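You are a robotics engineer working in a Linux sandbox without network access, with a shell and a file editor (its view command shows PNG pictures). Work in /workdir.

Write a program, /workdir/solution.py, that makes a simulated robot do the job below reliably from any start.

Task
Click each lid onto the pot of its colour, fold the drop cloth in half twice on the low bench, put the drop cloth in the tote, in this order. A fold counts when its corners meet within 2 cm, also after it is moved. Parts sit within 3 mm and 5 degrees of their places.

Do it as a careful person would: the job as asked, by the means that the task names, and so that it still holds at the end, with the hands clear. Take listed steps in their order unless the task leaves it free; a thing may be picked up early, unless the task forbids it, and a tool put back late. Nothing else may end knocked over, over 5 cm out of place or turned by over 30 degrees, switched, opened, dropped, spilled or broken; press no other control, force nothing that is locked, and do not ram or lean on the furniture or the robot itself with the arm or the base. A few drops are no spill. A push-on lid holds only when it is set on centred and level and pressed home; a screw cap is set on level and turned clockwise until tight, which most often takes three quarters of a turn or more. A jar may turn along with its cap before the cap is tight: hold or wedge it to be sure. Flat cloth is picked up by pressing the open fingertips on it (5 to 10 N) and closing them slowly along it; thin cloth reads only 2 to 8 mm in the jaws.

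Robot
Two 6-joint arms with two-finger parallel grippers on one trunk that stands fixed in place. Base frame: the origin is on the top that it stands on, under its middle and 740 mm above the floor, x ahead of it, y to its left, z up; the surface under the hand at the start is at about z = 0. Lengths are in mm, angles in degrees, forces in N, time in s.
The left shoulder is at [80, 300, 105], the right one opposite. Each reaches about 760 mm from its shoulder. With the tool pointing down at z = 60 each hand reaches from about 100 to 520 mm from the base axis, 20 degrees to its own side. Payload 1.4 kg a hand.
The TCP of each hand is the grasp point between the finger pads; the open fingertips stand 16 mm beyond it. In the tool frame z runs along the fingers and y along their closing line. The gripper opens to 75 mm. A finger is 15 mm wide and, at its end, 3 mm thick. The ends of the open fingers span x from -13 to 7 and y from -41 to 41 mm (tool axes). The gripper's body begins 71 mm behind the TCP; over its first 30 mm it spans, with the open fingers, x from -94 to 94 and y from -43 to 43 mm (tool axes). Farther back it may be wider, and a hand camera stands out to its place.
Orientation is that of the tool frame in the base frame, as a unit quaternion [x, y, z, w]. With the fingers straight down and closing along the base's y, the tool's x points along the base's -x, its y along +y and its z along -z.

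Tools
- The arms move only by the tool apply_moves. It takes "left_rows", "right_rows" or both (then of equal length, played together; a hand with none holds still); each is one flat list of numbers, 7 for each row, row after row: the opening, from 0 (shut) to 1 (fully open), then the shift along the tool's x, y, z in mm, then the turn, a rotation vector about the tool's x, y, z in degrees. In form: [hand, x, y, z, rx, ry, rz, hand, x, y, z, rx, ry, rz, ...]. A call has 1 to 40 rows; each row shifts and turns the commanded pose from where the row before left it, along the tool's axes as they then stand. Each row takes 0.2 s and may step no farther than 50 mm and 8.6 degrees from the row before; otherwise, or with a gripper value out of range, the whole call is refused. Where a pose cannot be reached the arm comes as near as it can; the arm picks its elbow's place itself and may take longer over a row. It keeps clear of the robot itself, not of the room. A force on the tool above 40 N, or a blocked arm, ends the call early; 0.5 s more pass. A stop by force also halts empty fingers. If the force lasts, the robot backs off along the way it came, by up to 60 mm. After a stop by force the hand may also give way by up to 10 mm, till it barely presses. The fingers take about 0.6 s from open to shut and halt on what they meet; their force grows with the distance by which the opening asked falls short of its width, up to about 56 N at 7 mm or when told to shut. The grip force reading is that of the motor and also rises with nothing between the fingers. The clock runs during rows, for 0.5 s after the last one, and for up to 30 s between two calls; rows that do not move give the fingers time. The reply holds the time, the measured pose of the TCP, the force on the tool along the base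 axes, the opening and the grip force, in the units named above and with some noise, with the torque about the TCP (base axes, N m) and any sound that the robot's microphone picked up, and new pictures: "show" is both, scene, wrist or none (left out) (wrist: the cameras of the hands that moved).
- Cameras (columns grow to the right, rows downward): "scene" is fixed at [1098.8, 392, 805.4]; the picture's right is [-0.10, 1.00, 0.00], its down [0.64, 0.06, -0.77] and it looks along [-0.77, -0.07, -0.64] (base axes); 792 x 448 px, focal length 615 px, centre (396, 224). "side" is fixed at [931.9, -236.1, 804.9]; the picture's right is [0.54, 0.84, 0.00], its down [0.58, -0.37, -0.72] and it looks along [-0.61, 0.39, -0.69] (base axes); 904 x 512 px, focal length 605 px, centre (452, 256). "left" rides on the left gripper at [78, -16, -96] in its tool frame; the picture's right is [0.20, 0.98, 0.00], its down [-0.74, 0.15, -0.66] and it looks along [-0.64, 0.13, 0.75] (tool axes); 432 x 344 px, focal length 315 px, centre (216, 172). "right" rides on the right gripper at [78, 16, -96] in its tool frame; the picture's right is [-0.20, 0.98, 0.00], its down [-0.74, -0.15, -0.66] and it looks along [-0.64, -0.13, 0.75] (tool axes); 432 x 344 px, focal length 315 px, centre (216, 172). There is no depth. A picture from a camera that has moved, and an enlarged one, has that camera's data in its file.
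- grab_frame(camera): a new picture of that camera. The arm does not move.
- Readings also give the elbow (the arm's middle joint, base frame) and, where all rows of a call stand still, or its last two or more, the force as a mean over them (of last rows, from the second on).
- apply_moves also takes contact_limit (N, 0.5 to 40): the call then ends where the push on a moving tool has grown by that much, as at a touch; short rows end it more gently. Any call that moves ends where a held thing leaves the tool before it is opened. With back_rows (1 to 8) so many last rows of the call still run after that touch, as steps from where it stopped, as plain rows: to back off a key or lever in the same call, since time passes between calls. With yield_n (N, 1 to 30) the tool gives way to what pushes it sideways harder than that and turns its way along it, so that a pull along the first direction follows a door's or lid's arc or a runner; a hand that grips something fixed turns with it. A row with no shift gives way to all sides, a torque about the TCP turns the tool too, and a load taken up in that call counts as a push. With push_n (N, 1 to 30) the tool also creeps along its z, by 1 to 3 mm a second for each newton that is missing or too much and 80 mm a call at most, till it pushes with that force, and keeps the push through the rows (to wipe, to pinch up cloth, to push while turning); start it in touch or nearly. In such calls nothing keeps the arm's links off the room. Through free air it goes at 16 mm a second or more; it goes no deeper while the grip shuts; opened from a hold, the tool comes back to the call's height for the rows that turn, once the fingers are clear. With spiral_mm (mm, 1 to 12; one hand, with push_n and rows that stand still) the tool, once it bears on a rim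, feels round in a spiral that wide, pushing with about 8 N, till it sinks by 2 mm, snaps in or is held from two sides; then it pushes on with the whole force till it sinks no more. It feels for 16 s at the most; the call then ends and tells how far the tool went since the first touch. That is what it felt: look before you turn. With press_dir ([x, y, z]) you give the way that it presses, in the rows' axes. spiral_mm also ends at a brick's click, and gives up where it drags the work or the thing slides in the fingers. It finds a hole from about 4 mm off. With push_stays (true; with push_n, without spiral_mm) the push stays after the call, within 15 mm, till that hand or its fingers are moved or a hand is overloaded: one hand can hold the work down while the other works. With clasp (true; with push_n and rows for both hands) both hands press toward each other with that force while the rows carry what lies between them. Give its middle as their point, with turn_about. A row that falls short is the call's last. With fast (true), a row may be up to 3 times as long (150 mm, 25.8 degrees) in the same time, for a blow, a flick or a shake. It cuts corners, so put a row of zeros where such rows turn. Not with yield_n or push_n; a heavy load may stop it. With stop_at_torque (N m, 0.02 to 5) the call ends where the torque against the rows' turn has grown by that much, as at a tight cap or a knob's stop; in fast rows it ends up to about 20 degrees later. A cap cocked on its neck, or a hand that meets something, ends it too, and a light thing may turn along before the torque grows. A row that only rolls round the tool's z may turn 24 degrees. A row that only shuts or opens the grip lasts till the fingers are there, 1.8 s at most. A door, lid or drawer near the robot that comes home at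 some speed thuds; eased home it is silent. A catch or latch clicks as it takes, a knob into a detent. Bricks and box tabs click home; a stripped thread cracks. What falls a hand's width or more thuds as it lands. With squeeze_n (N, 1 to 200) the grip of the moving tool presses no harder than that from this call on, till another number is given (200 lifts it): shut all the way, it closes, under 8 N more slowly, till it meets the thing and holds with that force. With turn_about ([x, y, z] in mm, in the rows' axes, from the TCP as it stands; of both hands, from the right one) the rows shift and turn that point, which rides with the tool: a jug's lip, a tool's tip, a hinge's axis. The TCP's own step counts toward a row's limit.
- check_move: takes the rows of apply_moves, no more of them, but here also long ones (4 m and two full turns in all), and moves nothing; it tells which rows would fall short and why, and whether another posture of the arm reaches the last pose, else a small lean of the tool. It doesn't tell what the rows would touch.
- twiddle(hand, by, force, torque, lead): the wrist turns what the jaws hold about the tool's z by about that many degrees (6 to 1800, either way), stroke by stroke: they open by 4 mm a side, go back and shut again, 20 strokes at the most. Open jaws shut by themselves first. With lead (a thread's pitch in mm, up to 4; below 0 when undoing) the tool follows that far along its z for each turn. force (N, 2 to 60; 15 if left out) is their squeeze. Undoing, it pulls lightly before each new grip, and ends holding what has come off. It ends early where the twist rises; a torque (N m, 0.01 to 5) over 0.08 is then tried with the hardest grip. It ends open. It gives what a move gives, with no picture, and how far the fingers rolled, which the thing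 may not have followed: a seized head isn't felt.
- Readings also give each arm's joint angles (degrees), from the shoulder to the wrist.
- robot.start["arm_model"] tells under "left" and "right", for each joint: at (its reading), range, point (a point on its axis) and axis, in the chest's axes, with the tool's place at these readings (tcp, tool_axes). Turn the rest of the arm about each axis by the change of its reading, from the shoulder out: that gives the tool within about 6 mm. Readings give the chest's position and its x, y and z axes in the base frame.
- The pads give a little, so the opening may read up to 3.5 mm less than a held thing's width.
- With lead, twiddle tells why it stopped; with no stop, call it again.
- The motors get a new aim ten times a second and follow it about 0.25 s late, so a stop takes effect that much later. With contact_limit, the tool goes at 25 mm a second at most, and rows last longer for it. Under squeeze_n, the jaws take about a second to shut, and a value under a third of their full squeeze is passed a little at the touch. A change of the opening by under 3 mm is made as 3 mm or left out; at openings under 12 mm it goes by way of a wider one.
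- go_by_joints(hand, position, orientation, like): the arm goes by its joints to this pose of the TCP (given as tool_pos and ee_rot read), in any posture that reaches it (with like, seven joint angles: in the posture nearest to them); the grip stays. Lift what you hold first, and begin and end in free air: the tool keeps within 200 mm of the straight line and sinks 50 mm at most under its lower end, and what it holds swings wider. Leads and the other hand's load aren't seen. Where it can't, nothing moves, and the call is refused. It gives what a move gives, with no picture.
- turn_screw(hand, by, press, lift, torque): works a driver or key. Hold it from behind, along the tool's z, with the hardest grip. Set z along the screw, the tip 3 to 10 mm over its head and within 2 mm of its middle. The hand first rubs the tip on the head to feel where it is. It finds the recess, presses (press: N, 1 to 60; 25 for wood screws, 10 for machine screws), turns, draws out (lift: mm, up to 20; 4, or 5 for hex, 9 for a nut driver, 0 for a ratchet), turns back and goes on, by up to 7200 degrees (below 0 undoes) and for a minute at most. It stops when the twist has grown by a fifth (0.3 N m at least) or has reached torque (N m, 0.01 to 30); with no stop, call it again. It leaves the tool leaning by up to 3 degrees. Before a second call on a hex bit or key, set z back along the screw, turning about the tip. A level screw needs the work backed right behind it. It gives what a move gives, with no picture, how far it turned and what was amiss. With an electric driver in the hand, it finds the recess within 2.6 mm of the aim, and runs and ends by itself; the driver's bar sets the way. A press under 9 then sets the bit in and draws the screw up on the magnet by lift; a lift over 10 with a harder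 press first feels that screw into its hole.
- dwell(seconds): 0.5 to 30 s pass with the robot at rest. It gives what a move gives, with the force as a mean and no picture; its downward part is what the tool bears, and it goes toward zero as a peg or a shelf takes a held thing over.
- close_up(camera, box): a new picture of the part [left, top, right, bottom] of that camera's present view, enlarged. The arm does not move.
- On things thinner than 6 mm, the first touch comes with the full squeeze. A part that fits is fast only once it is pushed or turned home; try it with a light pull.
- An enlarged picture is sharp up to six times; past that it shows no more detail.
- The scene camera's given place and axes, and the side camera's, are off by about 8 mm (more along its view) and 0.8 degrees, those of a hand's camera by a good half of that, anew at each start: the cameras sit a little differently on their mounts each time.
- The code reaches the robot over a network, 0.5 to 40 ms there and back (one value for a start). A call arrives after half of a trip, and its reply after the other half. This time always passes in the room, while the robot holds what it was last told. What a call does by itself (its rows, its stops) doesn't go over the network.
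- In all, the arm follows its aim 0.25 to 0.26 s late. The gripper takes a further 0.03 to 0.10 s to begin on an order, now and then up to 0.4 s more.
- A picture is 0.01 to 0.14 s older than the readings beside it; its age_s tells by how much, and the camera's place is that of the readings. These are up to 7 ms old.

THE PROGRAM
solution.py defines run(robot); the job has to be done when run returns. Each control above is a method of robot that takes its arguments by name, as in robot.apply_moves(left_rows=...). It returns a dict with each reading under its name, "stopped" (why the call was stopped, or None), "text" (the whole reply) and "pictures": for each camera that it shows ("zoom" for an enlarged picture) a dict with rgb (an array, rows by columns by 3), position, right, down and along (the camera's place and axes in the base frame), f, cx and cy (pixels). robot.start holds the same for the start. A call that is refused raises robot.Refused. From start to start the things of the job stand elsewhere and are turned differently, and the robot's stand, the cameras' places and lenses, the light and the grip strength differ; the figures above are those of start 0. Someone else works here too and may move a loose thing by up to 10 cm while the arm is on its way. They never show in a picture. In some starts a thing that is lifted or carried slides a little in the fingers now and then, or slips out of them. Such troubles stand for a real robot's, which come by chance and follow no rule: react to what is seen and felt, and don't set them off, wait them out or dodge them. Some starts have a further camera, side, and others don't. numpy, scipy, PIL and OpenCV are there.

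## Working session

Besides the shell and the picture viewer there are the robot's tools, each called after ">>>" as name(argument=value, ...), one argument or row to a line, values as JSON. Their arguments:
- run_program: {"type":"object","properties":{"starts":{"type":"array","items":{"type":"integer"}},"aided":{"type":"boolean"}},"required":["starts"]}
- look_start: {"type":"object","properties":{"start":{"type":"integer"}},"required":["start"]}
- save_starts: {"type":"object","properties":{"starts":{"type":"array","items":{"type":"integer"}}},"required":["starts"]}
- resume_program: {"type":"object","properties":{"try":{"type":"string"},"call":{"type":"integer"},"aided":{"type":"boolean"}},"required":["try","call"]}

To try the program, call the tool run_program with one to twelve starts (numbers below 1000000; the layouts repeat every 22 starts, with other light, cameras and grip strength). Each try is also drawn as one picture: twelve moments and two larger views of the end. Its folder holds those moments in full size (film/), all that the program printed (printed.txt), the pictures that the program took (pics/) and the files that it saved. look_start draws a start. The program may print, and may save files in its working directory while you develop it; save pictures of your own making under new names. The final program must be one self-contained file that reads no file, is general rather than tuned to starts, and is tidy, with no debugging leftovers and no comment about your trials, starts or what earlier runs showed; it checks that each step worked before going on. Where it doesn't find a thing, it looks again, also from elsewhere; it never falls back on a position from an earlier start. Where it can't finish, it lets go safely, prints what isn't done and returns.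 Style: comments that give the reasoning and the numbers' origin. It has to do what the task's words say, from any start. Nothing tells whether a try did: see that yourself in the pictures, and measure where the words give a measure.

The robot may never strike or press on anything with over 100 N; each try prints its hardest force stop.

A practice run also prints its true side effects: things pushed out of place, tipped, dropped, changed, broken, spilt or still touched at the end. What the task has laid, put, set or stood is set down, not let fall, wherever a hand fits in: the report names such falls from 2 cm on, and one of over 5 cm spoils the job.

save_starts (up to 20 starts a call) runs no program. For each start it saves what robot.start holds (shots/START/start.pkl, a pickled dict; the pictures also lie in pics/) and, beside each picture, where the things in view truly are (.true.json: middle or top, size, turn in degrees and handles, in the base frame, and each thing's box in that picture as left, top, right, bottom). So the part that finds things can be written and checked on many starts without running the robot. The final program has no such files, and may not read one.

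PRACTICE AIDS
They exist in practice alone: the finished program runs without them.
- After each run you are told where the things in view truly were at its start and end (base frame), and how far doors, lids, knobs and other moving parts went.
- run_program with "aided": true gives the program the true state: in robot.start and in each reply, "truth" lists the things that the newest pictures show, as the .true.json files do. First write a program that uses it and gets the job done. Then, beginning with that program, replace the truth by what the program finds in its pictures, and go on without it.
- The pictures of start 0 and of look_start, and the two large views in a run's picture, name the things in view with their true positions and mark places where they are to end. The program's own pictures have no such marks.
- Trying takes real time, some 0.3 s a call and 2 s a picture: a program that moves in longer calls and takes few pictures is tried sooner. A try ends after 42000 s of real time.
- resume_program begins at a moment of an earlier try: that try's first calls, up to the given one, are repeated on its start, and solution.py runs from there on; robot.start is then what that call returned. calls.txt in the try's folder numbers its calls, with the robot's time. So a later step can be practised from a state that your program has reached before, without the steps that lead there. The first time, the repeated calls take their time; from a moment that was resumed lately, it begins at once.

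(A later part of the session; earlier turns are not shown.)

```bash
cd /workdir; cat src/g_chart.py | cut -c1-200
```

```text
# ----------------------------------------------------------------------------
# Seeing the cloth on the bench
# ----------------------------------------------------------------------------

HEM = 9.0  # a dark stitch line runs this far inside each edge


def spread_of(places):
    return norm(places[:, None] - places).max(initial=0)


def middle_of(places):
    """Halfway between the two places that lie farthest apart."""
    return places[list(divmod(norm(places[:, None] - places).argmax(), len(places)))].mean(0)


class Corner:
    """A corner of the cloth's outline; inward is the heading of its bisector. So much of each
    edge as blunt tells is missing next to the apex, where the tip is tucked under."""

    def __init__(self, place, inward, blunt=0.0):
        self.place, self.inward, self.blunt = at_height(place, 1.0), inward, blunt
        self.angle = 90 * DEG
        self.straight = 0.0  # the share of the worse edge that lies on a line
        self.hems = np.zeros(2)  # how dark the stitch lines are, right and left
        # In a stack, the ways from the apex to the corners of the top layer, of all that show
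        # and of those that were covered. A lone corner lies 2 mm inside its outline's apex.
        self.top = None
        self.tips = self.under = 2 * along(inward)[None]
        self.height = 1.0  # at which a slanting view has to chart the top layer

    def edge(self, side):
        """The way along the right (-1) or left (1) edge, and the way out over it."""
        way = self.inward + side * self.angle / 2
        return along(way), along(way + side * np.pi / 2)

    @property
    def edges(self):
        return np.array([self.edge(side)[0] for side in (-1, 1)])

    @property
    def known(self):
        return np.vstack([part for part in (self.under, self.top, self.tips) if part is not None])

    @property
    def pair(self):
        """The lower and the top corner in a stack of two. A covered one lies inside the top layer's
        edges; the place where it was last seen is no surer than the aim, so both count."""
        top = self.tips.mean(0) if self.top is None else self.top
        jut = ((top - self.tips) @ self.edges.T).max(1)
        covered = top + np.clip(0.6 * (self.under[0] - top) @ self.edges.T, 0, 12) @ self.edges
        return np.array([self.tips[jut.argmax()] if jut.max() > 2.5 else covered, top])

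    def cover(self, ways):
        """Notes the ways to covered corners; they cannot lie outside the outline."""
        self.under = np.maximum(ways @ self.edges.T, (self.tips @ self.edges.T).min(0, initial=0)) @ self.edges

    @property
    def rest(self):
        """The known corners but for the top layer's."""
        others = self.tips if self.top is None else self.tips[norm(self.tips - self.top) > 5]
        return np.vstack([self.under, others])

    @property
    def gap(self):
        """How far the top layer's corner lies from the farthest of the others."""
        return np.inf if self.top is None else norm(self.known - self.top).max()

    @property
    def square(self):
        return abs(self.angle - 90 * DEG) < 14 * DEG and self.straight > 0.6

    @property
    def hemmed(self):
        """Only a true corner that lies about flat shows the stitch line along both edges."""
        return self.hems.min() > 0.013

    @property
    def flat(self):
        return self.hemmed and 55 < self.angle / DEG < 117 and self.straight > 0.25

    @property
    def likely(self):
        """Worth a closer look; from afar the stitches are faint."""
        return self.flat or self.square and (self.hems.min() > 0.005 or self.hems.max() > 0.02)

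    def __repr__(self):
        return '%s(%s in %.0f angle %.0f straight %.2f hems %s)' % ('Blunt' if self.blunt else 'Corner', self.place[:2], self.inward / DEG, self.angle / DEG, self.straight, self.hems * 100)


class Chart:
    """A square of the bench as seen from above, drawn from one picture."""

    def __init__(self, shot, centre, half, room, step=1.0, z=1.0, on_blue=False):
        self.shot, self.step = shot, step
        count = len(np.arange(-half, half + 1, step))
        self.places = square_round(centre, half, step, z).reshape(count, count, 3)
        # Things up to the pots' and the tote's height may stand in the line of sight.
        way = shot.place - self.places
        self.seen = shot.sees(self.places)
        for up in (0, 30, 62):
            self.seen &= room(self.places + way * up / way[..., 2:]) > 4
        blur = max(0.6, 0.5 * step / shot.mm_per_pixel(centre))
        rgb = cv2.GaussianBlur(shot.rgb.astype(np.float32), (0, 0), blur)
        red, self.light, blue = (np.log(shot.sample(rgb[..., c], self.places) + 6) for c in range(3))
        # Cloth that faces up is about 0.25 paler than the wood. The weight of red is the one
        # at which the warm sun and its shadows cancel.
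        self.pale = blue - 0.75 * red
        self.pale -= self.level_of_wood()
        if on_blue:
            # Even in deep shade the tote is over twice as blue as it is red.
            self.pale = np.clip(0.11 + 0.4 * (0.7 - blue + red), 0, 0.25)
        self.cloth = np.clip((self.pale - 0.05) / 0.12, 0, 1) * self.seen
        self.bare = self.seen  # where an outline on the bench can be told

    def level_of_wood(self):
        """A plane through the commonest low values; sheen and lens shade tilt it."""
        if self.seen.sum() < 200:
            return 0.0
        offsets = (self.places - self.places.mean((0, 1)))[..., :2] / 100
        terms = np.dstack([offsets, np.ones(self.seen.shape)])
        level = np.percentile(self.pale[self.seen], 30)
        for _ in range(5):
            wood = self.seen & (np.abs(self.pale - level) < 0.08)
            a = terms[wood]
            level = terms @ np.linalg.solve(a.T @ a + np.diag([0.03, 0.03, 1e-6]) * (len(a) + 1),
                                            a.T @ self.pale[wood])
        return level

    def hide(self, place, way):
        """Leaves out the outline of cloth that hangs from this place and runs this way."""
        passing = self.places + (self.shot.place - self.places) * place[2] / self.shot.place[2]
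        self.bare = self.seen & ((passing - place) @ way < 0)
        self.cloth *= self.bare

    def at(self, image, points):
        index = (np.asarray(points) - self.places[0, 0]) / self.step
        return map_coordinates(image, [index[..., 0], index[..., 1]], float, order=1)

    def corner_fits(self, places, headings, lengths):
        """How well right angles at these places, facing these ways, part cloth from wood. An
        edge counts as far as both its sides are in view; 12 mm of it give a fit of 0.7."""
        fits = []
        for way in headings:
            sides = []
            for side in (-1, 1):
                ahead, out = Corner(UP, way).edge(side)
                edge = places[:, None] + lengths[:, None] * ahead
                inner, outer = edge - 3.5 * out, edge + 4 * out
                seen = self.at(self.bare, inner) * self.at(self.bare, outer)
                steps = (self.at(self.cloth, inner) - self.at(self.cloth, outer)) * seen
                beyond = places[:, None] + np.arange(-9, 4, 4)[:, None] * ahead + 4 * out
                sides.append(steps.sum(1) / (seen.sum(1) + 1.2) - 0.3 * self.at(self.cloth, beyond).mean(1))
            fits.append(np.minimum(*sides))
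        return np.array(fits)

    def stack(self, expected, reach):
        """The outline's corner where several layers lie on each other, or None."""
        places = square_round(expected.place, reach, max(1.5, reach / 35), 1.0)
        headings = expected.inward + np.arange(-21, 22, 3) * DEG
        fits = self.corner_fits(places, headings, np.arange(7, 56, 4))
        way, k = np.nonzero(fits > fits.max() - 0.06)
        close = norm(places[k] - places[fits.max(0).argmax()]) < 12
        corner = Corner(places[k[close]].mean(0), headings[way[close]].mean())
        corner.hems = np.array([self.stitches(corner, side) for side in (-1, 1)])
        corner.top, corner.tips, corner.under = expected.top, expected.tips, expected.under
        corner.height = expected.height
        note('stack', fits.max(), corner, 'expected', expected.place)
        return corner if fits.max() > 0.5 else None

    def anchor(self, outline):
        """Shifts an outline that was measured in another view, till its top layer's corner lies
        where this view has it. Where a layer juts out, the apex differs from view to view."""
        here = None if outline.top is None else self.top_corner(outline)
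        note('anchor', None if here is None else (here - outline.top) @ turn(2, outline.inward))
        if here is not None and norm(here - outline.top) < 14:
            outline.place = outline.place + here - outline.top

    def shift_of_tips(self, outline, tips):
        """How much farther from its apex this view has a stack's outermost corners than another."""
        ways = along(outline.inward + np.array([-25, 25]) * DEG)
        here, there = (seen[(seen @ ways.T).argmin(0)].mean(0) for seen in (self.tips(outline), tips))
        note('tips shift', (here - there) @ turn(2, outline.inward))
        return (here - there) * (norm(here - there) < 14)

    def tips(self, outline):
        """The ways from a stack's apex to all corners that show. Even in the shade of those above
        it, a layer is lighter than what lies right beside its edge."""
        ahead, across = grid(np.arange(-18, 36, 0.75), np.arange(-27, 27, 0.75))
        ways = np.c_[ahead, across, 0 * ahead] @ turn(2, outline.inward).T
        light, sides = self.light + 0.3 * self.pale, []
        for side, off in itertools.product((-1, 1), np.arange(-20, 21, 10) * DEG):
            way, out = Corner(UP, outline.inward + off).edge(side)
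            edge = outline.place + ways[:, None] + np.outer(np.arange(2, 8), way)
            inner, near, far = (self.at(light, edge + k * out) for k in (-1, 1, 2.5))
            # Beside a stitch line or a soft shadow the light would go on changing.
            steps = np.clip((inner - near - np.abs(near - far)) / 0.06, -0.5, 1)
            sides.append((steps * self.at(self.bare, edge + 2.5 * out)).mean(1))
        fit = np.minimum(sides[:5], maximum_filter1d(sides[5:], 5, 0)).max(0)
        fit = cv2.GaussianBlur(fit.reshape(72, 72), (0, 0), 0.5)
        peaks = (fit >= cv2.dilate(fit, np.ones((9, 9)))) & (fit > 0.74)
        return ways[peaks.ravel()] if peaks.any() else Corner(UP, outline.inward).tips

    def top_corner(self, outline):
        """The way from a stack's apex to its top layer's corner, or None if that is turned over
        or far off. Of all the dark lines there, its two stitch lines are the innermost."""
        steps = np.arange(0, 95, 0.5)
        right, left = outline.edges
        apart = max(2.0, 2.2 * self.shot.mm_per_pixel(outline.place))
        fits = []
        for ahead, across in ((right, left), (left, right)):
            points = outline.place + steps[:, None, None] * ahead + steps[:, None] * across
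            middle, *sides = (self.at(self.light, points + k * apart * across) for k in (0, -1, 1))
            dark = np.clip((np.minimum(*sides) - middle) / 0.03 - 0.3, 0, 1) * self.at(self.bare, points)
            # How well a wavy line runs on from each place, over the next 20 mm or so.
            fit = np.zeros_like(dark)
            for k in range(len(steps) - 2, -1, -1):
                fit[k] = 0.975 * maximum_filter1d(fit[k + 1], 1 + k % 2 * 2) + 0.025 * dark[k]
            fits.append(fit)
        fit = np.minimum(fits[0], fits[1].T)
        peaks = (fit >= cv2.dilate(fit, np.ones((13, 13)))) & (fit > 0.46)
        note('top fit', fit.max(), fit[peaks] * 100)
        if not peaks.any():
            return None
        # The fit peaks some 2.5 mm short of where the lines meet.
        return (steps[max(np.argwhere(peaks), key=sum)] + 2.5 - HEM) @ [right, left]

    def best_fits(self, apexes, headings, blunt):
        """The four best corners with their apex in this mask."""
        every = max(1, round((2 + blunt / 20) / self.step))
        places = self.places[::every, ::every][apexes[::every, ::every]]
        fits = self.corner_fits(places, headings, blunt + np.arange(7, 40, 4))
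        found = []
        while fits.size and fits.max() > 0.45 and len(found) < 4:
            way, k = np.unravel_index(fits.argmax(), fits.shape)
            found.append(self.refine(Corner(places[k], headings[way], blunt)))
            fits[:, norm(places - places[k]) < 22] = 0
        return found

    def corners(self, near, reach, inward, spread):
        """The corners within reach of a place that face about this way, the best first."""
        cloth = (self.cloth > 0.5).astype(np.uint8)
        rim = cv2.morphologyEx(cloth, cv2.MORPH_GRADIENT, np.ones((5, 5), np.uint8)) > 0
        outside = np.minimum(cv2.distanceTransform(1 - cloth, cv2.DIST_L2, 3), 99) * self.step
        within = self.seen & (norm((self.places - near)[..., :2]) < reach)
        headings = inward + np.arange(-spread, spread + DEG, 8 * DEG)
        found = self.best_fits(within & rim, headings, 0)
        for corner in self.best_fits(within & (outside > 4) & (outside < 24), headings, 22):
            corner.place += (self.at(outside, corner.place[None]) - 3) * along(corner.inward)
            if corner.flat and corner.square and all(norm(corner.place - other.place) > 25
                                                     for other in found if other.flat):
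                found.append(corner)
        return sorted(found, key=lambda c: (c.flat, c.square), reverse=True)

    def refine(self, corner):
        """Lays the corner's two edges on the steepest steps from cloth to wood."""
        lengths = corner.blunt + np.arange(5, 46, 1.5)
        for reach in (6, 3):
            steps = np.arange(-reach - 2, reach + 2.1, 0.5)
            lines, shares = [], []
            for side in (-1, 1):
                ahead, out = corner.edge(side)
                points = corner.place + lengths[:, None, None] * ahead + steps[:, None] * out
                pale = self.at(self.pale, points)
                drop = pale[:, :-6] - pale[:, 6:]
                found = steps[3:-3][drop.argmax(1)]
                seen = self.at(self.seen, points).min(1) > 0.9
                sharp = seen & (drop.max(1) > 0.06)
                weights, line = sharp.astype(float), np.zeros(2)
                terms = np.c_[np.ones(len(lengths)), lengths / 25]
                for _ in range(4):
                    weighted = terms.T * weights
                    line = np.linalg.solve(weighted @ terms + 0.02 * np.eye(2), weighted @ found)
                    weights = sharp / (1 + (found - terms @ line) ** 2)
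                shares.append((weights > 0.35).sum() / max(seen.sum(), 14))
                lines.append((corner.place + line[0] * out, unit(ahead + line[1] / 25 * out)))
            (a, right), (b, left) = lines
            shift = np.linalg.solve(np.c_[right[:2], -left[:2]], (b - a)[:2])[0]
            corner.place, corner.inward = a + shift * right, heading(right + left)
            corner.angle, corner.straight = np.arccos(right @ left), min(shares)
        corner.hems = np.array([self.stitches(corner, side) for side in (-1, 1)])
        return corner

    def stitches(self, corner, side):
        """How much darker than its two sides the best wavy line just inside an edge is."""
        ahead, out = corner.edge(side)
        points = (corner.place + (0.7 * corner.blunt + np.arange(13, 47, 1.5))[:, None, None] * ahead
                  - (HEM + np.arange(-5, 6.1, 0.5))[:, None] * out)
        apart = max(2.0, 2.2 * self.shot.mm_per_pixel(corner.place)) * out
        middle, *sides = (self.at(self.light, points + k * apart) for k in (0, -1, 1))
        seen = self.at(self.seen, points).min(1) > 0.9
        # Clipped, so that a short, dark crease does not pass for a line.
        sums = np.zeros(points.shape[1])
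        for darkness in np.clip(np.minimum(*sides) - middle, -0.02, 0.03)[seen]:
            sums = darkness + maximum_filter1d(sums, 3)
        return sums.max() / max(seen.sum(), 12)

    def disc(self, radius):
        return cv2.getStructuringElement(cv2.MORPH_ELLIPSE, (2 * round(radius / self.step) + 1,) * 2)

    def silhouette(self):
        """Where crumpled cloth hides the wood, and where that can be told. Its shaded sides
        are not pale, but sharp edges enclose them. The wood's grain runs along y."""
        smooth = cv2.GaussianBlur(self.pale, (0, 0), 1.5 / self.step)
        slope_x, slope_y = np.gradient(smooth, self.step)
        slope = np.hypot(0.5 * slope_x, slope_y)
        sure = cv2.erode(self.seen.astype(np.uint8), self.disc(5)) > 0
        grain = np.median(slope[sure]) if sure.any() else 0
        mask = sure & ((slope > max(0.012, 5 * grain)) | (smooth > 0.13))
        mask = cv2.morphologyEx(mask.astype(np.uint8), cv2.MORPH_CLOSE, self.disc(6))
        mask = cv2.erode(binary_fill_holes(mask).astype(np.uint8), self.disc(2))
        return cv2.morphologyEx(mask, cv2.MORPH_OPEN, self.disc(4)), sure


def cloth_places(charts):
    """The largest patch that most of these charts show as cloth. What stands high above the
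    bench falls on other places in each view, and is voted out."""
    masks, sure = np.array([chart.silhouette() for chart in charts]).swapaxes(0, 1)
    cloth = (masks & sure).sum(0) > 0.6 * sure.sum(0)
    labels = cv2.connectedComponents(cv2.dilate(cloth.astype(np.uint8), charts[0].disc(8)))[1]
    largest = np.bincount(labels[cloth], minlength=1).argmax()
    return charts[0].places[cloth & (labels == largest)]
```

```bash
cd /workdir/dev; cat ly3.py | cut -c1-220; cat ly11.py | cut -c1-220; cat ly12.py | cut -c1-220; cat kept.py | cut -c1-200; cat devtools.py | cut -c1-200 | head -60
```

```text
import re,glob,sys,numpy as np
R=[]
for f in sorted(glob.glob('/workdir/runs/'+sys.argv[1]+'*/notes.txt')):
    L=open(f).read().split('\n');name=f.split('/')[-2][9:];P={};M={};again=0
    fam='left' if int(name)%22 not in(1,2,5,6,8,10,14,20) else 'right';s=1 if fam=='left' else -1
    for l in L:
        if '## nipped' in l: again=0
        h=re.search(r'# (placed|measured)(.*) (\w+) tip \[(.*?)\] o ([\d.]+) (\{.*\})',l)
        if h: (P if h[1]=='placed' else M)[h[3]]=(np.array(h[4].split(),float),{k:np.array(v) for k,v in eval(h[6]).items()})
        g=re.search(r'gap (left|right) ([\d.inf]+)',l)
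        if g: M[g[1]]+=(float(g[2]),)
        if '## patted' in l:
            o='%s:%s %s'%(name,l.split(':')[0],'again' if again else 'first')
            for a in sorted(M,key=lambda a:a!=fam):
                tip,d=P[a];m=M[a][1]
                if len(d)<2 or len(m)<2: o+='  ---';continue
                lo,hi=sorted(d,key=lambda k:d[k][2]);S=np.array([1,s,1])
                o+='  | %s low%s held%s bite %d land %s seen %.0f'%('near' if a==fam else 'far',(d[lo]*S)[:2].tolist(),((d[hi]-d[lo])*S)[:2].tolist(),d[hi][2]-tip[2],((m[hi]-m[lo])*S).tolist(),M[a][2])
                R.append([again>0,a==fam,*((m[hi]-m[lo])*S)])
            print(o.replace(', ',','));again+=1
R=np.array(R)
for g in(0,1):
  for n in(1,0):
    X=R[(R[:,0]==g)&(R[:,1]==n)][:,2:];print('again',g,'near',n,len(X),np.median(X,0),X.std(0).round(1))
from kept import *
import re
lib.note=lambda *a:None
from lib import *
rows=[]
for pat_ in sys.argv[1:]:
 for f in sorted(glob.glob('/workdir/runs/'+pat_+'*/notes.txt')):
    run=f.split('/')[-2];L=open(f).read().split('\n');tote=False;order=None
    S={s.call:s for s in shots(run) if s.hand and s.name.split(':')[0]==run.replace('_start','/')}
    for l in L:
        m=re.search(r'## (\w+) t=(\d+) (\[\[.*?\]\])',l)
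        if m:
            c=np.array(eval(m[3]))
            if m[1]=='patted': pat=c
            if m[1]=='nipped': tote=False;order=None
            if m[1]=='stowed': tote=True
            if m[1]=='dragged':
                up=np.argsort(c[:,2]);order=sorted(up[:2],key=lambda k:pat[k,2])+sorted(up[2:],key=lambda k:-pat[k,2])
        p=re.search(r'^(\d+): stack \S+ Corner\(\[(.*?)\] in (-?\d+)',l)
        if p: C=Corner(np.r_[np.array(p[2].split(),float),1],int(p[3])*DEG)
        h=re.search(r'^(\d+): +# (measured)',l)
        if h and int(h[1]) in S:
            s=S[int(h[1])];rows.append((s.__dict__,C.place,C.inward,tote,order))
pickle.dump(rows,open('/tmp/ly11.pkl','wb'));print(len(rows),sum(r[4] is not None for r in rows))
from kept import *
lib.note=lambda *a:None
from lib import *
from scipy.signal import find_peaks
ims=[];room=lambda p:np.full(p.shape[:-1],99.)
for d,pl,inw,tote,order in pickle.load(open('/tmp/ly11.pkl','rb')):
    if (order is None)!=(sys.argv[1]=='1'): continue
    s=Shot.__new__(Shot);s.__dict__.update(d);C=Corner(pl,inw);R=turn(2,inw);z=(4 if order else 2)*LAYER-1+3*tote
    ch=Chart(s,at_height(pl,0),110,room,.5,z,tote);top=ch.top_corner(C);t=ch.tips(C)@R
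    x,y=np.arange(-12,45,.5),np.arange(-32,32.1,.5)
    m=ch.at(ch.cloth,pl+x[:,None,None]*R[:,0]+y[:,None]*R[:,1])
    depth=x[0]+.5*(1-m).sum(0) if 0 else x[np.cumsum(m-.5,0).argmin(0)]
    k=find_peaks(-cv2.GaussianBlur(depth,(0,0),1.5).ravel(),prominence=.7)[0];pk=np.c_[depth[k],y[k]]
    T=(s.corners-pl)@R
    u=np.arange(0,80,.4);pts=at_height(pl,z)+(u-20)[:,None,None]*R[:,0]+(u-40)[None,:,None]*R[:,1]
    im=np.dstack([s.sample(s.rgb[...,j].astype(np.float32),pts) for j in range(3)]).clip(0,255).astype(np.uint8)
    for vs,col,r in((t,(255,0,0),2),(T,(0,170,0),2),([] if top is None else [top@R],(255,255,0),3)):
        for v in vs: cv2.circle(im,(int((v[1]+40)/.4),int((v[0]+20)/.4)),r,col,-1 if r<3 else 1)
    T=T[norm(T)<90]
    ims.append(label(im,s.name[4:]+' %.0f'%norm(T[:,None]-T).max(initial=0)))
sheet(ims[:54],9,'/workdir/view/a.png')
import sys,glob,pickle,numpy as np,cv2
sys.path.insert(0,'/workdir/dev')
import lib
from cam import sheet
np.set_printoptions(precision=1,suppress=True,linewidth=170)
def shots(pat):
    out=[]
    for f in sorted(glob.glob('/workdir/runs/'+pat+'*/kept.pkl')):
        h=open(f,'rb')
        while True:
            try: d=pickle.load(h)
            except EOFError: break
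            s=lib.Shot.__new__(lib.Shot);s.__dict__.update(d);s.size=np.array(s.rgb.shape[1::-1])
            s.hidden=np.unpackbits(d['hidden'])[:s.size.prod()].reshape(s.rgb.shape[:2]);s.name=f.split('/')[-2].replace('_start','/')+':%d'%s.call
            out.append(s)
    return out
def label(im,t): cv2.putText(im,t,(3,12),0,.42,(255,0,255),1);return im
import pickle, time, traceback, sys, os
np.set_printoptions(precision=1, suppress=True, linewidth=170)
_take = Mover.take
def take(self, reply):
    _take(self, reply)
    extra = [l for l in reply['text'].split('\n') if not any(l.startswith(a) for a in ('clock', 'stops so far', 'left_', 'right_', 'chest', 'left joints', 'right joints', 'pics/', 'picture', 'Picture'
    if (extra or reply['stopped']) and not os.environ.get('QUIET'): note('   !', reply['clock'], reply['stopped'], [e[:150] for e in extra])
Mover.take = take
def slim(r):
    return dict(r, pictures={c: dict(p, rgb=int(p['rgb'].sum(dtype=np.int64))) for c, p in r.get('pictures', {}).items()})
class Recorder:
    def __init__(s, robot):
        s._r = robot; s.start = robot.start; s.Refused = robot.Refused; s.n = 0
        s._f = open('replies.pkl', 'wb'); pickle.dump(('start', {}, slim(robot.start)), s._f); s.truth = robot.start.get('truth')
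    def __getattr__(s, name):
        def call(**k):
            r = getattr(s._r, name)(**k); s.n += 1; CALLS[0] = s.n
            pickle.dump((name, k, slim(r)), s._f); s._f.flush()
            if r.get('truth'): s.truth = r['truth']
            return r
        return call
def run(robot):
    main(robot if type(robot).__name__ == 'Replay' else Recorder(robot))
LOG = []
def note(*a):
    line = ' '.join('%.2f' % x if isinstance(x, float) else str(x) for x in a)
    if os.environ.get('QUIET'): return
    if os.path.basename(os.getcwd()) == 'dev': print(line)
    else: open('notes.txt', 'a').write('%d: %s\n' % (CALLS[0], line))
CALLS = [0]
class _P(pickle.Pickler):
    def persistent_id(s, o):
        if isinstance(o, type) and globals().get(o.__name__) is o and o.__module__ == _P.__module__: return o.__name__
        if isinstance(o, Recorder): return 'robot'
def save(m, name='state', **more):
    m.__dict__.update(more)
    for s in [*m.wide.values(), *m.mounts.values()]: s.__dict__.pop('scores', None); s.__dict__.pop('tints', None)
    _P(open(name + '.pkl', 'wb')).dump(dict(m.__dict__, sightings=[])); print('saved', name, 'after own call', CALLS[0])
def load(robot, run, kind, name='state'):
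    import glob
    class U(pickle.Unpickler):
        def persistent_load(s, n): return robot if n == 'robot' else globals()[n]
    d = U(open(glob.glob('/workdir/runs/%s*/%s.pkl' % (run, name))[0], 'rb')).load()
    m = kind.__new__(kind); m.__dict__.update(d)
    for u in m.cameras.values(): u.expected = u.value.copy(); u.give = u.give * 0.05
    return m
def cloth(m, text=''):
    t = [t for t in m.robot.truth if t['name'] == 'drop cloth']
    if not t: print(text, 'cloth not in view'); return None
    c = np.array(t[0]['own_corners']); print(text, 't=%.0f' % m.reply['clock'], c.astype(int).tolist(), 'sides', norm(c - np.roll(c, -1, 0)), 'open', t[0]['lies_open'], 'top', t[0]['top_z']); return c
def peek(m, text='', box=None):
    n = 'side' if 'side' in m.wide else 'scene'
    m.robot.grab_frame(camera=n); return cloth(m, text)
def keep(m, shot, tag=''):
    if os.path.basename(os.getcwd()) == 'dev' or not m.robot.truth: return
    t = [t for t in m.robot.truth if t['name'] == 'drop cloth']
    d = dict(rgb=shot.rgb, place=shot.place, axes=shot.axes, f=shot.f, centre=shot.centre, hidden=np.packbits(shot.hidden > 0), hand=isinstance(shot, HandShot), tag=tag, call=CALLS[0],
             corners=np.array(t[0]['own_corners']) if t else None, middle=t[0]['centre'] if t else None)
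    pickle.dump(d, open('kept.pkl', 'ab'))
```

```bash
cd /workdir; python3 build.py exp/util.py; cd dev; cat lib.py | head -5 | cut -c1-150; python3 ly11.py 117; sed -i 's/sheet(ims\[:54\],9/sheet(ims[:60],10/' ly12.py; python3 ly12.py 2; cd ..; python3 build.py
```

```text
import itertools
from contextlib import suppress
from dataclasses import dataclass, replace
from functools import cached_property, lru_cache

75 39
```

View /workdir/view/a.png

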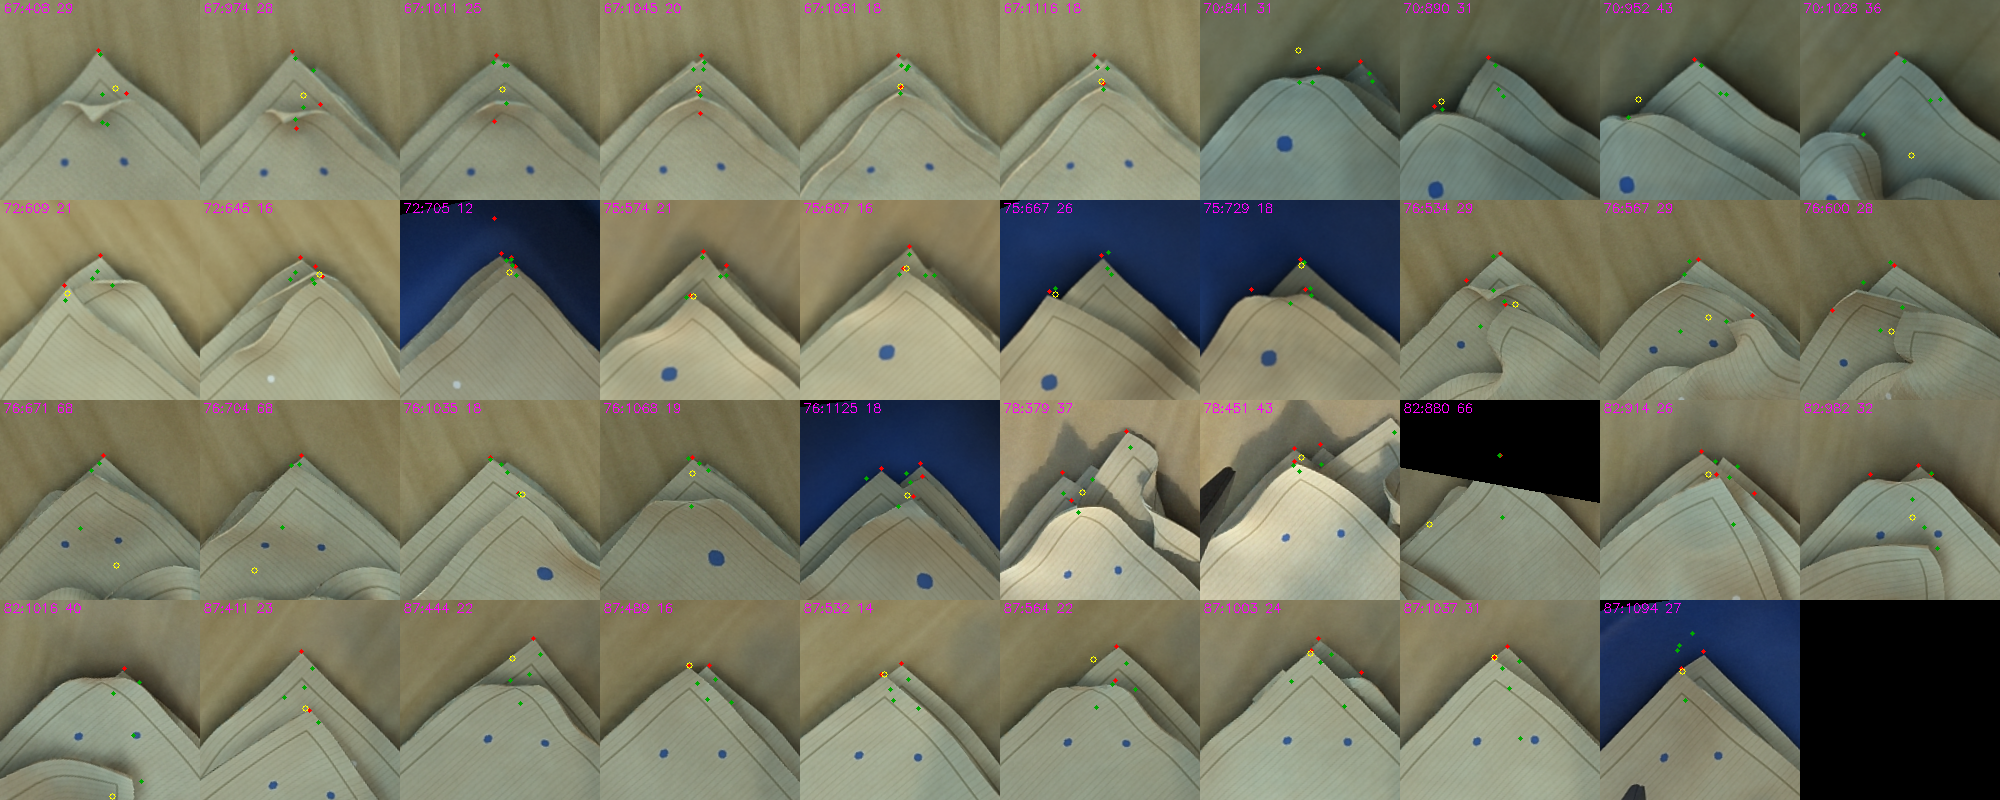

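```bash
cd /workdir/dev; python3 ly12.py 1; cp ../view/a.png ../view/b.png; cat > lc2.py <<'E'
from kept import *
import re
lib.note=lambda *a:None
from lib import *
# lower corners of fold 1 as seen before the lay
rows=[]
for f in sorted(sum((glob.glob('/workdir/runs/'+p+'*/notes.txt') for p in sys.argv[1:]),[])):
    run=f.split('/')[-2];L=open(f).read().split('\n')
    S={}
    for s in shots(run):
        if s.hand and s.name.split(':')[0]==run.replace('_start','/'): S.setdefault(s.call,s)
    last={};nipped=False
    for l in L:
        if '## nipped' in l: nipped=True;last={}
        if '## span' in l: nipped=False
        p=re.search(r'^(\d+): lower (\w+) \[.*?\] Corner\(\[(.*?)\] in (-?\d+).*hems \[(.*)\]',l)
        if p and nipped and int(p[1]) in S: last.setdefault(p[2],[]).append((S[int(p[1])].__dict__,np.r_[np.array(p[3].split(),float),1],int(p[4])*DEG,p[2],p[5]))
        if ': before' in l and nipped:
            rows+=[v[-3:] for v in last.values()];nipped=False
pickle.dump(rows,open('/tmp/lc2.pkl','wb'));print(len(rows))
E
python3 lc2.py 117; cat > lc3.py <<'E'
from kept import *
lib.note=lambda *a:None
from lib import *
ims=[]
for r in pickle.load(open('/tmp/lc2.pkl','rb')):
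    d,pl,inw,arm,h=r[-1]
    s=Shot.__new__(Shot);s.__dict__.update(d);R=turn(2,inw)
    T=(s.corners-pl)@R
    u=np.arange(0,100,.5);pts=at_height(pl,1)+(u-25)[:,None,None]*R[:,0]+(u-50)[None,:,None]*R[:,1]
    im=np.dstack([s.sample(s.rgb[...,j].astype(np.float32),pts) for j in range(3)]).clip(0,255).astype(np.uint8)
    v=T[(norm(T[:,:2])+5*T[:,2]).argmin()]
    cv2.circle(im,(int((v[1]+50)/.5),int((v[0]+25)/.5)),2,(0,170,0),-1);cv2.circle(im,(100,50),2,(255,0,0),-1)
    ims.append(label(im,s.name[4:]+arm[0]+' %d,%d,%d'%tuple(v)))
sheet(ims[:60],9,'/workdir/view/a.png')
E
python3 lc3.py
```

```text
36
```

View /workdir/view/a.png

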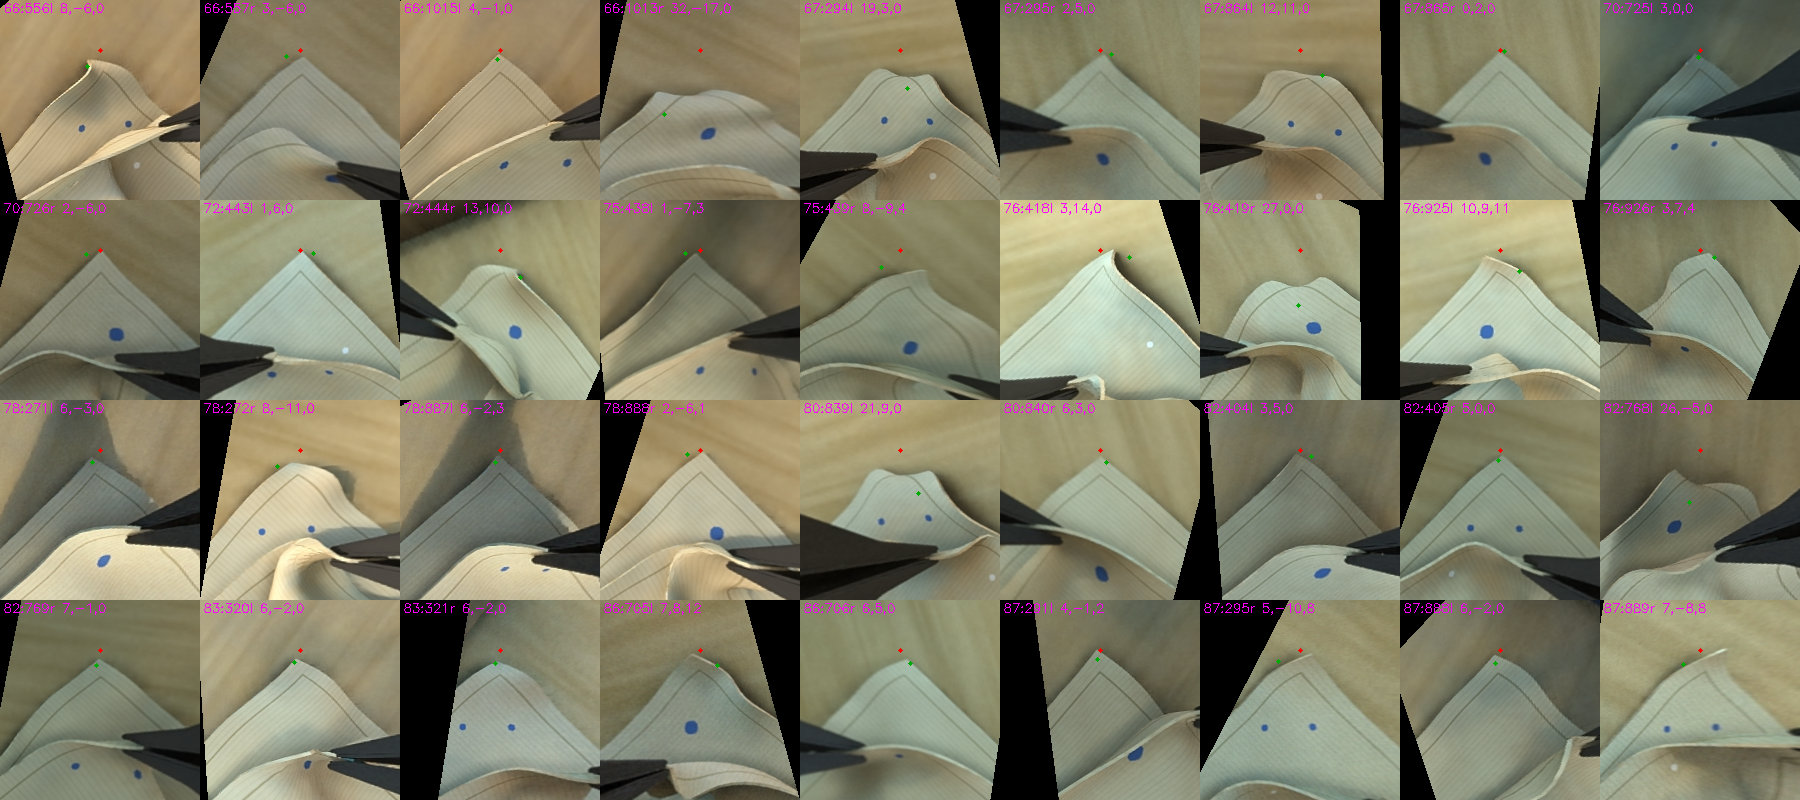

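View /workdir/view/b.png

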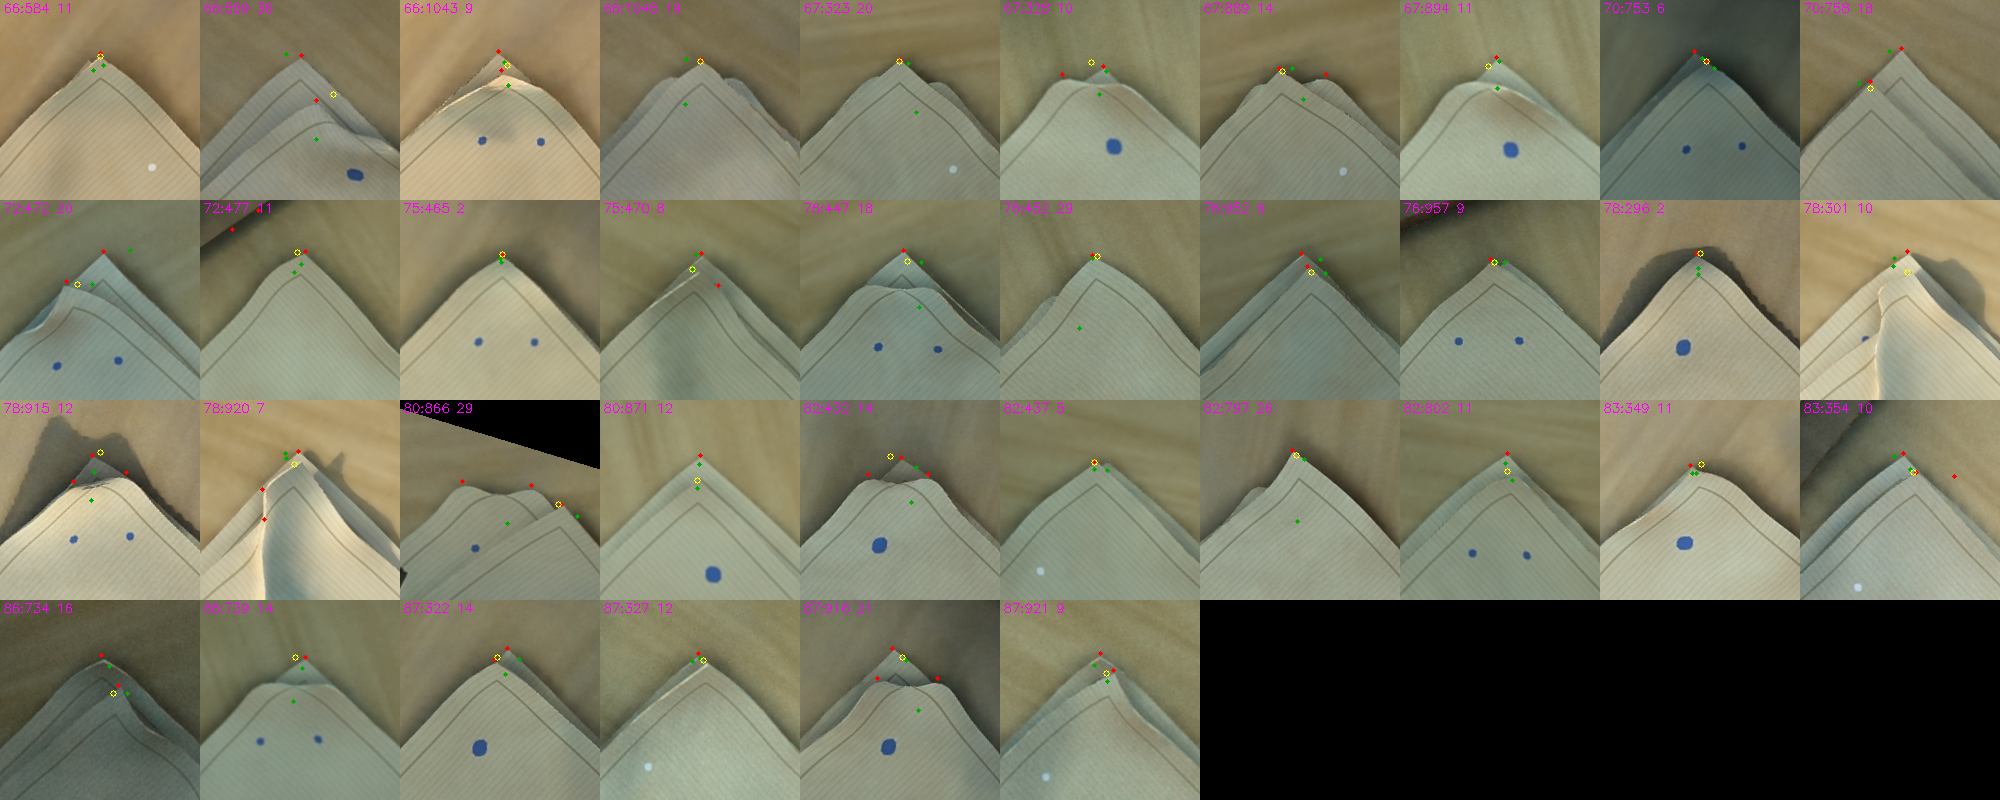

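```bash
cd /workdir; for a in "87 405 566" "67 970 1118" "75 570 755" "76 1030 1130"; do set -- $a; echo "== $1"; awk -F: -v a=$2 -v b=$3 '$1>=a && $1<=b' runs/117_start$1/notes.txt | grep -E "gap (left|right)|rest spread|tote gap|match|# measured|# under|tips shift|ANEW" | sed 's/\.  */ /g; s/  */ /g; s/, /,/g; s/\(left\|right\) tip \[[^]]*\] o [0-9.]*//; s/[0-9]: \[/[/g' | cut -c1-150; done
```

```text
== 87
411: # measured [23.3 2.1 0 ]  {[7,5,0],[19,-6,3],[15,2,0],[29,8,6]}
411: tips shift [0 0.8 0 ]
411: gap left 22.68 spread 15.80 known [[-12,-3],[-8,-7],[0,0],[-23,-2],[1,2]]
413: match loose False third False gap 22.68
426: rest spread 16.29 known [[12,0],[16,-5],[1,3],[2,1]]
426: # under [1.4 2.8 0 ]  {[5,3,0],[17,-8,3],[13,-1,0]}
444: # measured [3.5 4.9 0 ]  {[2,16,0],[12,4,2],[10,12,0],[21,8,6]}
444: tips shift [ 7.3 -13 0 ]
444: gap left 16.90 spread 28.64 known [[8,-7],[11,-12],[-2,-3],[-1,-5],[0,0],[-8,9]]
446: match loose True third True gap 16.90
470: rest spread 10.35 known [[8,-4],[13,-8],[5,-5],[3,-4]]
470: # under [ 4.6 -4.6 0 ]  {[57,4,38],[10,-5,7],[8,5,0],[58,-7,32]}
489: # measured [ 6.4 -4.2 0 ]  {[12,6,2],[20,3,1],[21,13,0],[14,-1,1]}
489: tips shift [-1.5 1.8 0 ]
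489: gap left 15.76 spread 18.38 known [[12,4],[16,-1],[9,4],[7,5],[0,0],[0,0],[0,8]]
491: match loose True third True gap 15.76
515: rest spread 21.05 known [[15,-5],[18,-10],[1,2],[2,-1]]
515: # under [1.1 1.8 0 ]  {[7,-1,1],[14,-6,2],[16,4,0],[55,-6,29]}
532: # measured [ 9.9 -6.4 0 ]  {[12,4,0],[20,-2,0],[23,8,0],[16,-4,3]}
532: tips shift [-2.2 -0.2 0 ]
532: gap left 14.01 spread 21.05 known [[11,3],[14,-2],[-4,9],[-3,7],[0,0],[-5,7],[0,-1]]
534: match loose True third True gap 14.01
547: rest spread 25.10 known [[21,-3],[24,-8],[1,1],[2,0]]
547: # under [0.7 1.4 0 ]  {[6,1,1],[14,-6,1],[17,4,0],[58,-16,29]}
564: # measured [ 6.4 -4.9 0 ]  {[5,11,1],[14,5,0],[16,14,0],[23,-1,4]}
564: tips shift [ 4.2 -6.6 0 ]
564: gap left 15.83 spread 24.55 known [[12,9],[15,4],[-7,12],[-7,12],[0,0],[-8,12],[6,11]]
566: ANEW the cloth's corners do not meet
== 67
974: # measured [18.4 1.4 0 ]  {[3,-2,12],[23,2,1],[8,5,0],[28,-2,19]}
974: tips shift [-1.5 -1.5 0 ]
974: gap right 18.18 spread 30.79 known [[5,-2],[8,-6],[0,0],[-18,-4],[3,7],[13,-3]]
976: match loose True third True gap 18.18
992: rest spread 24.54 known [[23,-4],[26,-8],[5,-4],[9,-14],[10,10]]
992: # under [ 5.3 -3.9 0 ]  {[61,6,29],[17,6,2],[11,10,0]}
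1011: # measured [15.9 1.1 0 ]  {[6,3,9],[5,-3,0],[6,2,0],[21,2,18]}
1011: tips shift [-0.7 1.5 0 ]
1011: gap right 15.93 spread 26.82 known [[9,-7],[12,-11],[-8,-9],[-1,-16],[-7,5],[0,0],[-14,-3],[13,-3]]
1013: match loose True third True gap 15.93
1028: rest spread 27.36 known [[24,-6],[28,-10],[5,-1],[1,-5]]
1028: # under [ 4.6 -1.1 0 ]  {[9,5,12],[11,2,0],[12,6,0]}
1045: # measured [15.6 -0.7 0 ]  {[5,2,11],[8,-3,0],[8,2,0],[18,0,17]}
1045: tips shift [-1.6 -2.1 0 ]
1045: gap right 15.25 spread 26.92 known [[8,0],[11,-4],[-12,4],[-15,0],[0,0],[-13,3],[1,0]]
1047: match loose True third True gap 15.25
1063: rest spread 24.31 known [[23,-3],[26,-7],[2,-2],[4,1]]
1063: # under [ 2.5 -2.5 0 ]  {[57,0,31],[7,3,0],[7,6,0],[59,-2,34]}
1081: # measured [14.5 0.4 0 ]  {[8,3,9],[6,0,0],[7,4,0],[17,0,14]}
1081: tips shift [0.8 0 0 ]
1081: gap right 13.18 spread 25.17 known [[10,1],[13,-3],[-11,0],[-10,3],[0,0],[-12,-1],[1,-1]]
1083: match loose True third True gap 13.18
1098: rest spread 26.09 known [[24,0],[27,-3],[12,-1],[2,1]]
1098: # under [12 -0.7 0 ]  {[9,9,10],[8,5,0],[8,9,0],[20,6,14]}
1116: # measured [12.7 0.7 0 ]  {[7,3,9],[7,-1,0],[7,3,0],[16,1,15]}
1116: tips shift [0 0.8 0 ]
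1116: gap right 14.97 spread 25.06 known [[10,-3],[13,-7],[-2,-5],[-11,-2],[0,0],[-10,-3],[1,-1]]
1118: ANEW the cloth's corners do not meet
== 75
574: # measured [18.7 -3.2 0 ]  {[10,11,0],[19,-5,11],[3,1,2],[11,8,0]}
574: tips shift [ 0.7 -0.7 0 ]
574: gap left 18.59 spread 12.24 known [[-8,12],[-10,11],[0,0],[-18,5],[-13,12],[-1,-1]]
576: match loose False third False gap 18.59
590: rest spread 10.41 known [[11,8],[10,7],[2,5],[3,1]]
590: # under [2.5 4.6 0 ]  {[12,11,0],[4,1,1],[12,7,0]}
607: # measured [7.4 2.5 0 ]  {[10,14,0],[10,0,7],[2,4,1],[10,10,0]}
607: tips shift [ 2.8 -0.8 0 ]
607: gap left 9.02 spread 10.41 known [[-1,7],[-2,6],[-8,2],[-8,0],[0,0],[-9,1],[0,-1]]
667: # measured [ 17.3 -17.3 0 ]  {[7,3,4],[15,-18,12],[1,3,7],[10,4,6]}
667: tote gap 23.06 spread 0.00 [[17,-17],[3,1],[16,-20]]
667: match loose False third False gap 23.06
711: rest spread 4.60 known [[2,0],[4,4]]
711: # under [1.8 0.4 0 ]  {[16,9,4],[6,7,4],[19,9,6]}
729: # measured [ 7.8 -4.9 0 ]  {[16,4,4],[22,-4,10],[5,2,6],[18,5,6]}
729: tips shift [ 1 -3.7 0 ]
729: gap left 15.94 spread 22.90 known [[1,-3],[2,1],[0,0],[-4,6],[8,-14],[8,7]]
731: match loose True third False gap 15.94
731: ANEW the cloth's corners do not meet
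== 76
1035: # measured [17.7 8.5 0 ]  {[6,0,0],[18,8,6],[4,-4,5],[9,3,3]}
1035: tips shift [-0.8 0.7 0 ]
1035: gap right 19.11 spread 12.64 known [[-2,-12],[-10,-10],[0,0],[-15,-12],[0,-1]]
1037: match loose False third False gap 19.11
1050: rest spread 14.22 known [[15,-4],[8,-2],[3,-1],[2,-2]]
1050: # under [ 3.2 -1.1 0 ]  {[9,6,0],[6,1,6],[11,9,4]}
1068: # measured [ 9.5 -3.2 0 ]  {[6,0,0],[22,-3,5],[3,-5,5],[8,3,3]}
1068: tips shift [-0.7 1.5 0 ]
1068: gap right 7.92 spread 13.24 known [[5,-2],[-3,0],[-7,1],[-8,1],[0,0],[-7,0]]
1125: # measured [17.7 2.8 0 ]  {[9,2,4],[23,-1,10],[11,-13,8],[13,4,8]}
1125: tote gap 14.50 spread 16.77 [[18,3],[5,8],[8,-8],[10,9],[19,5]]
```

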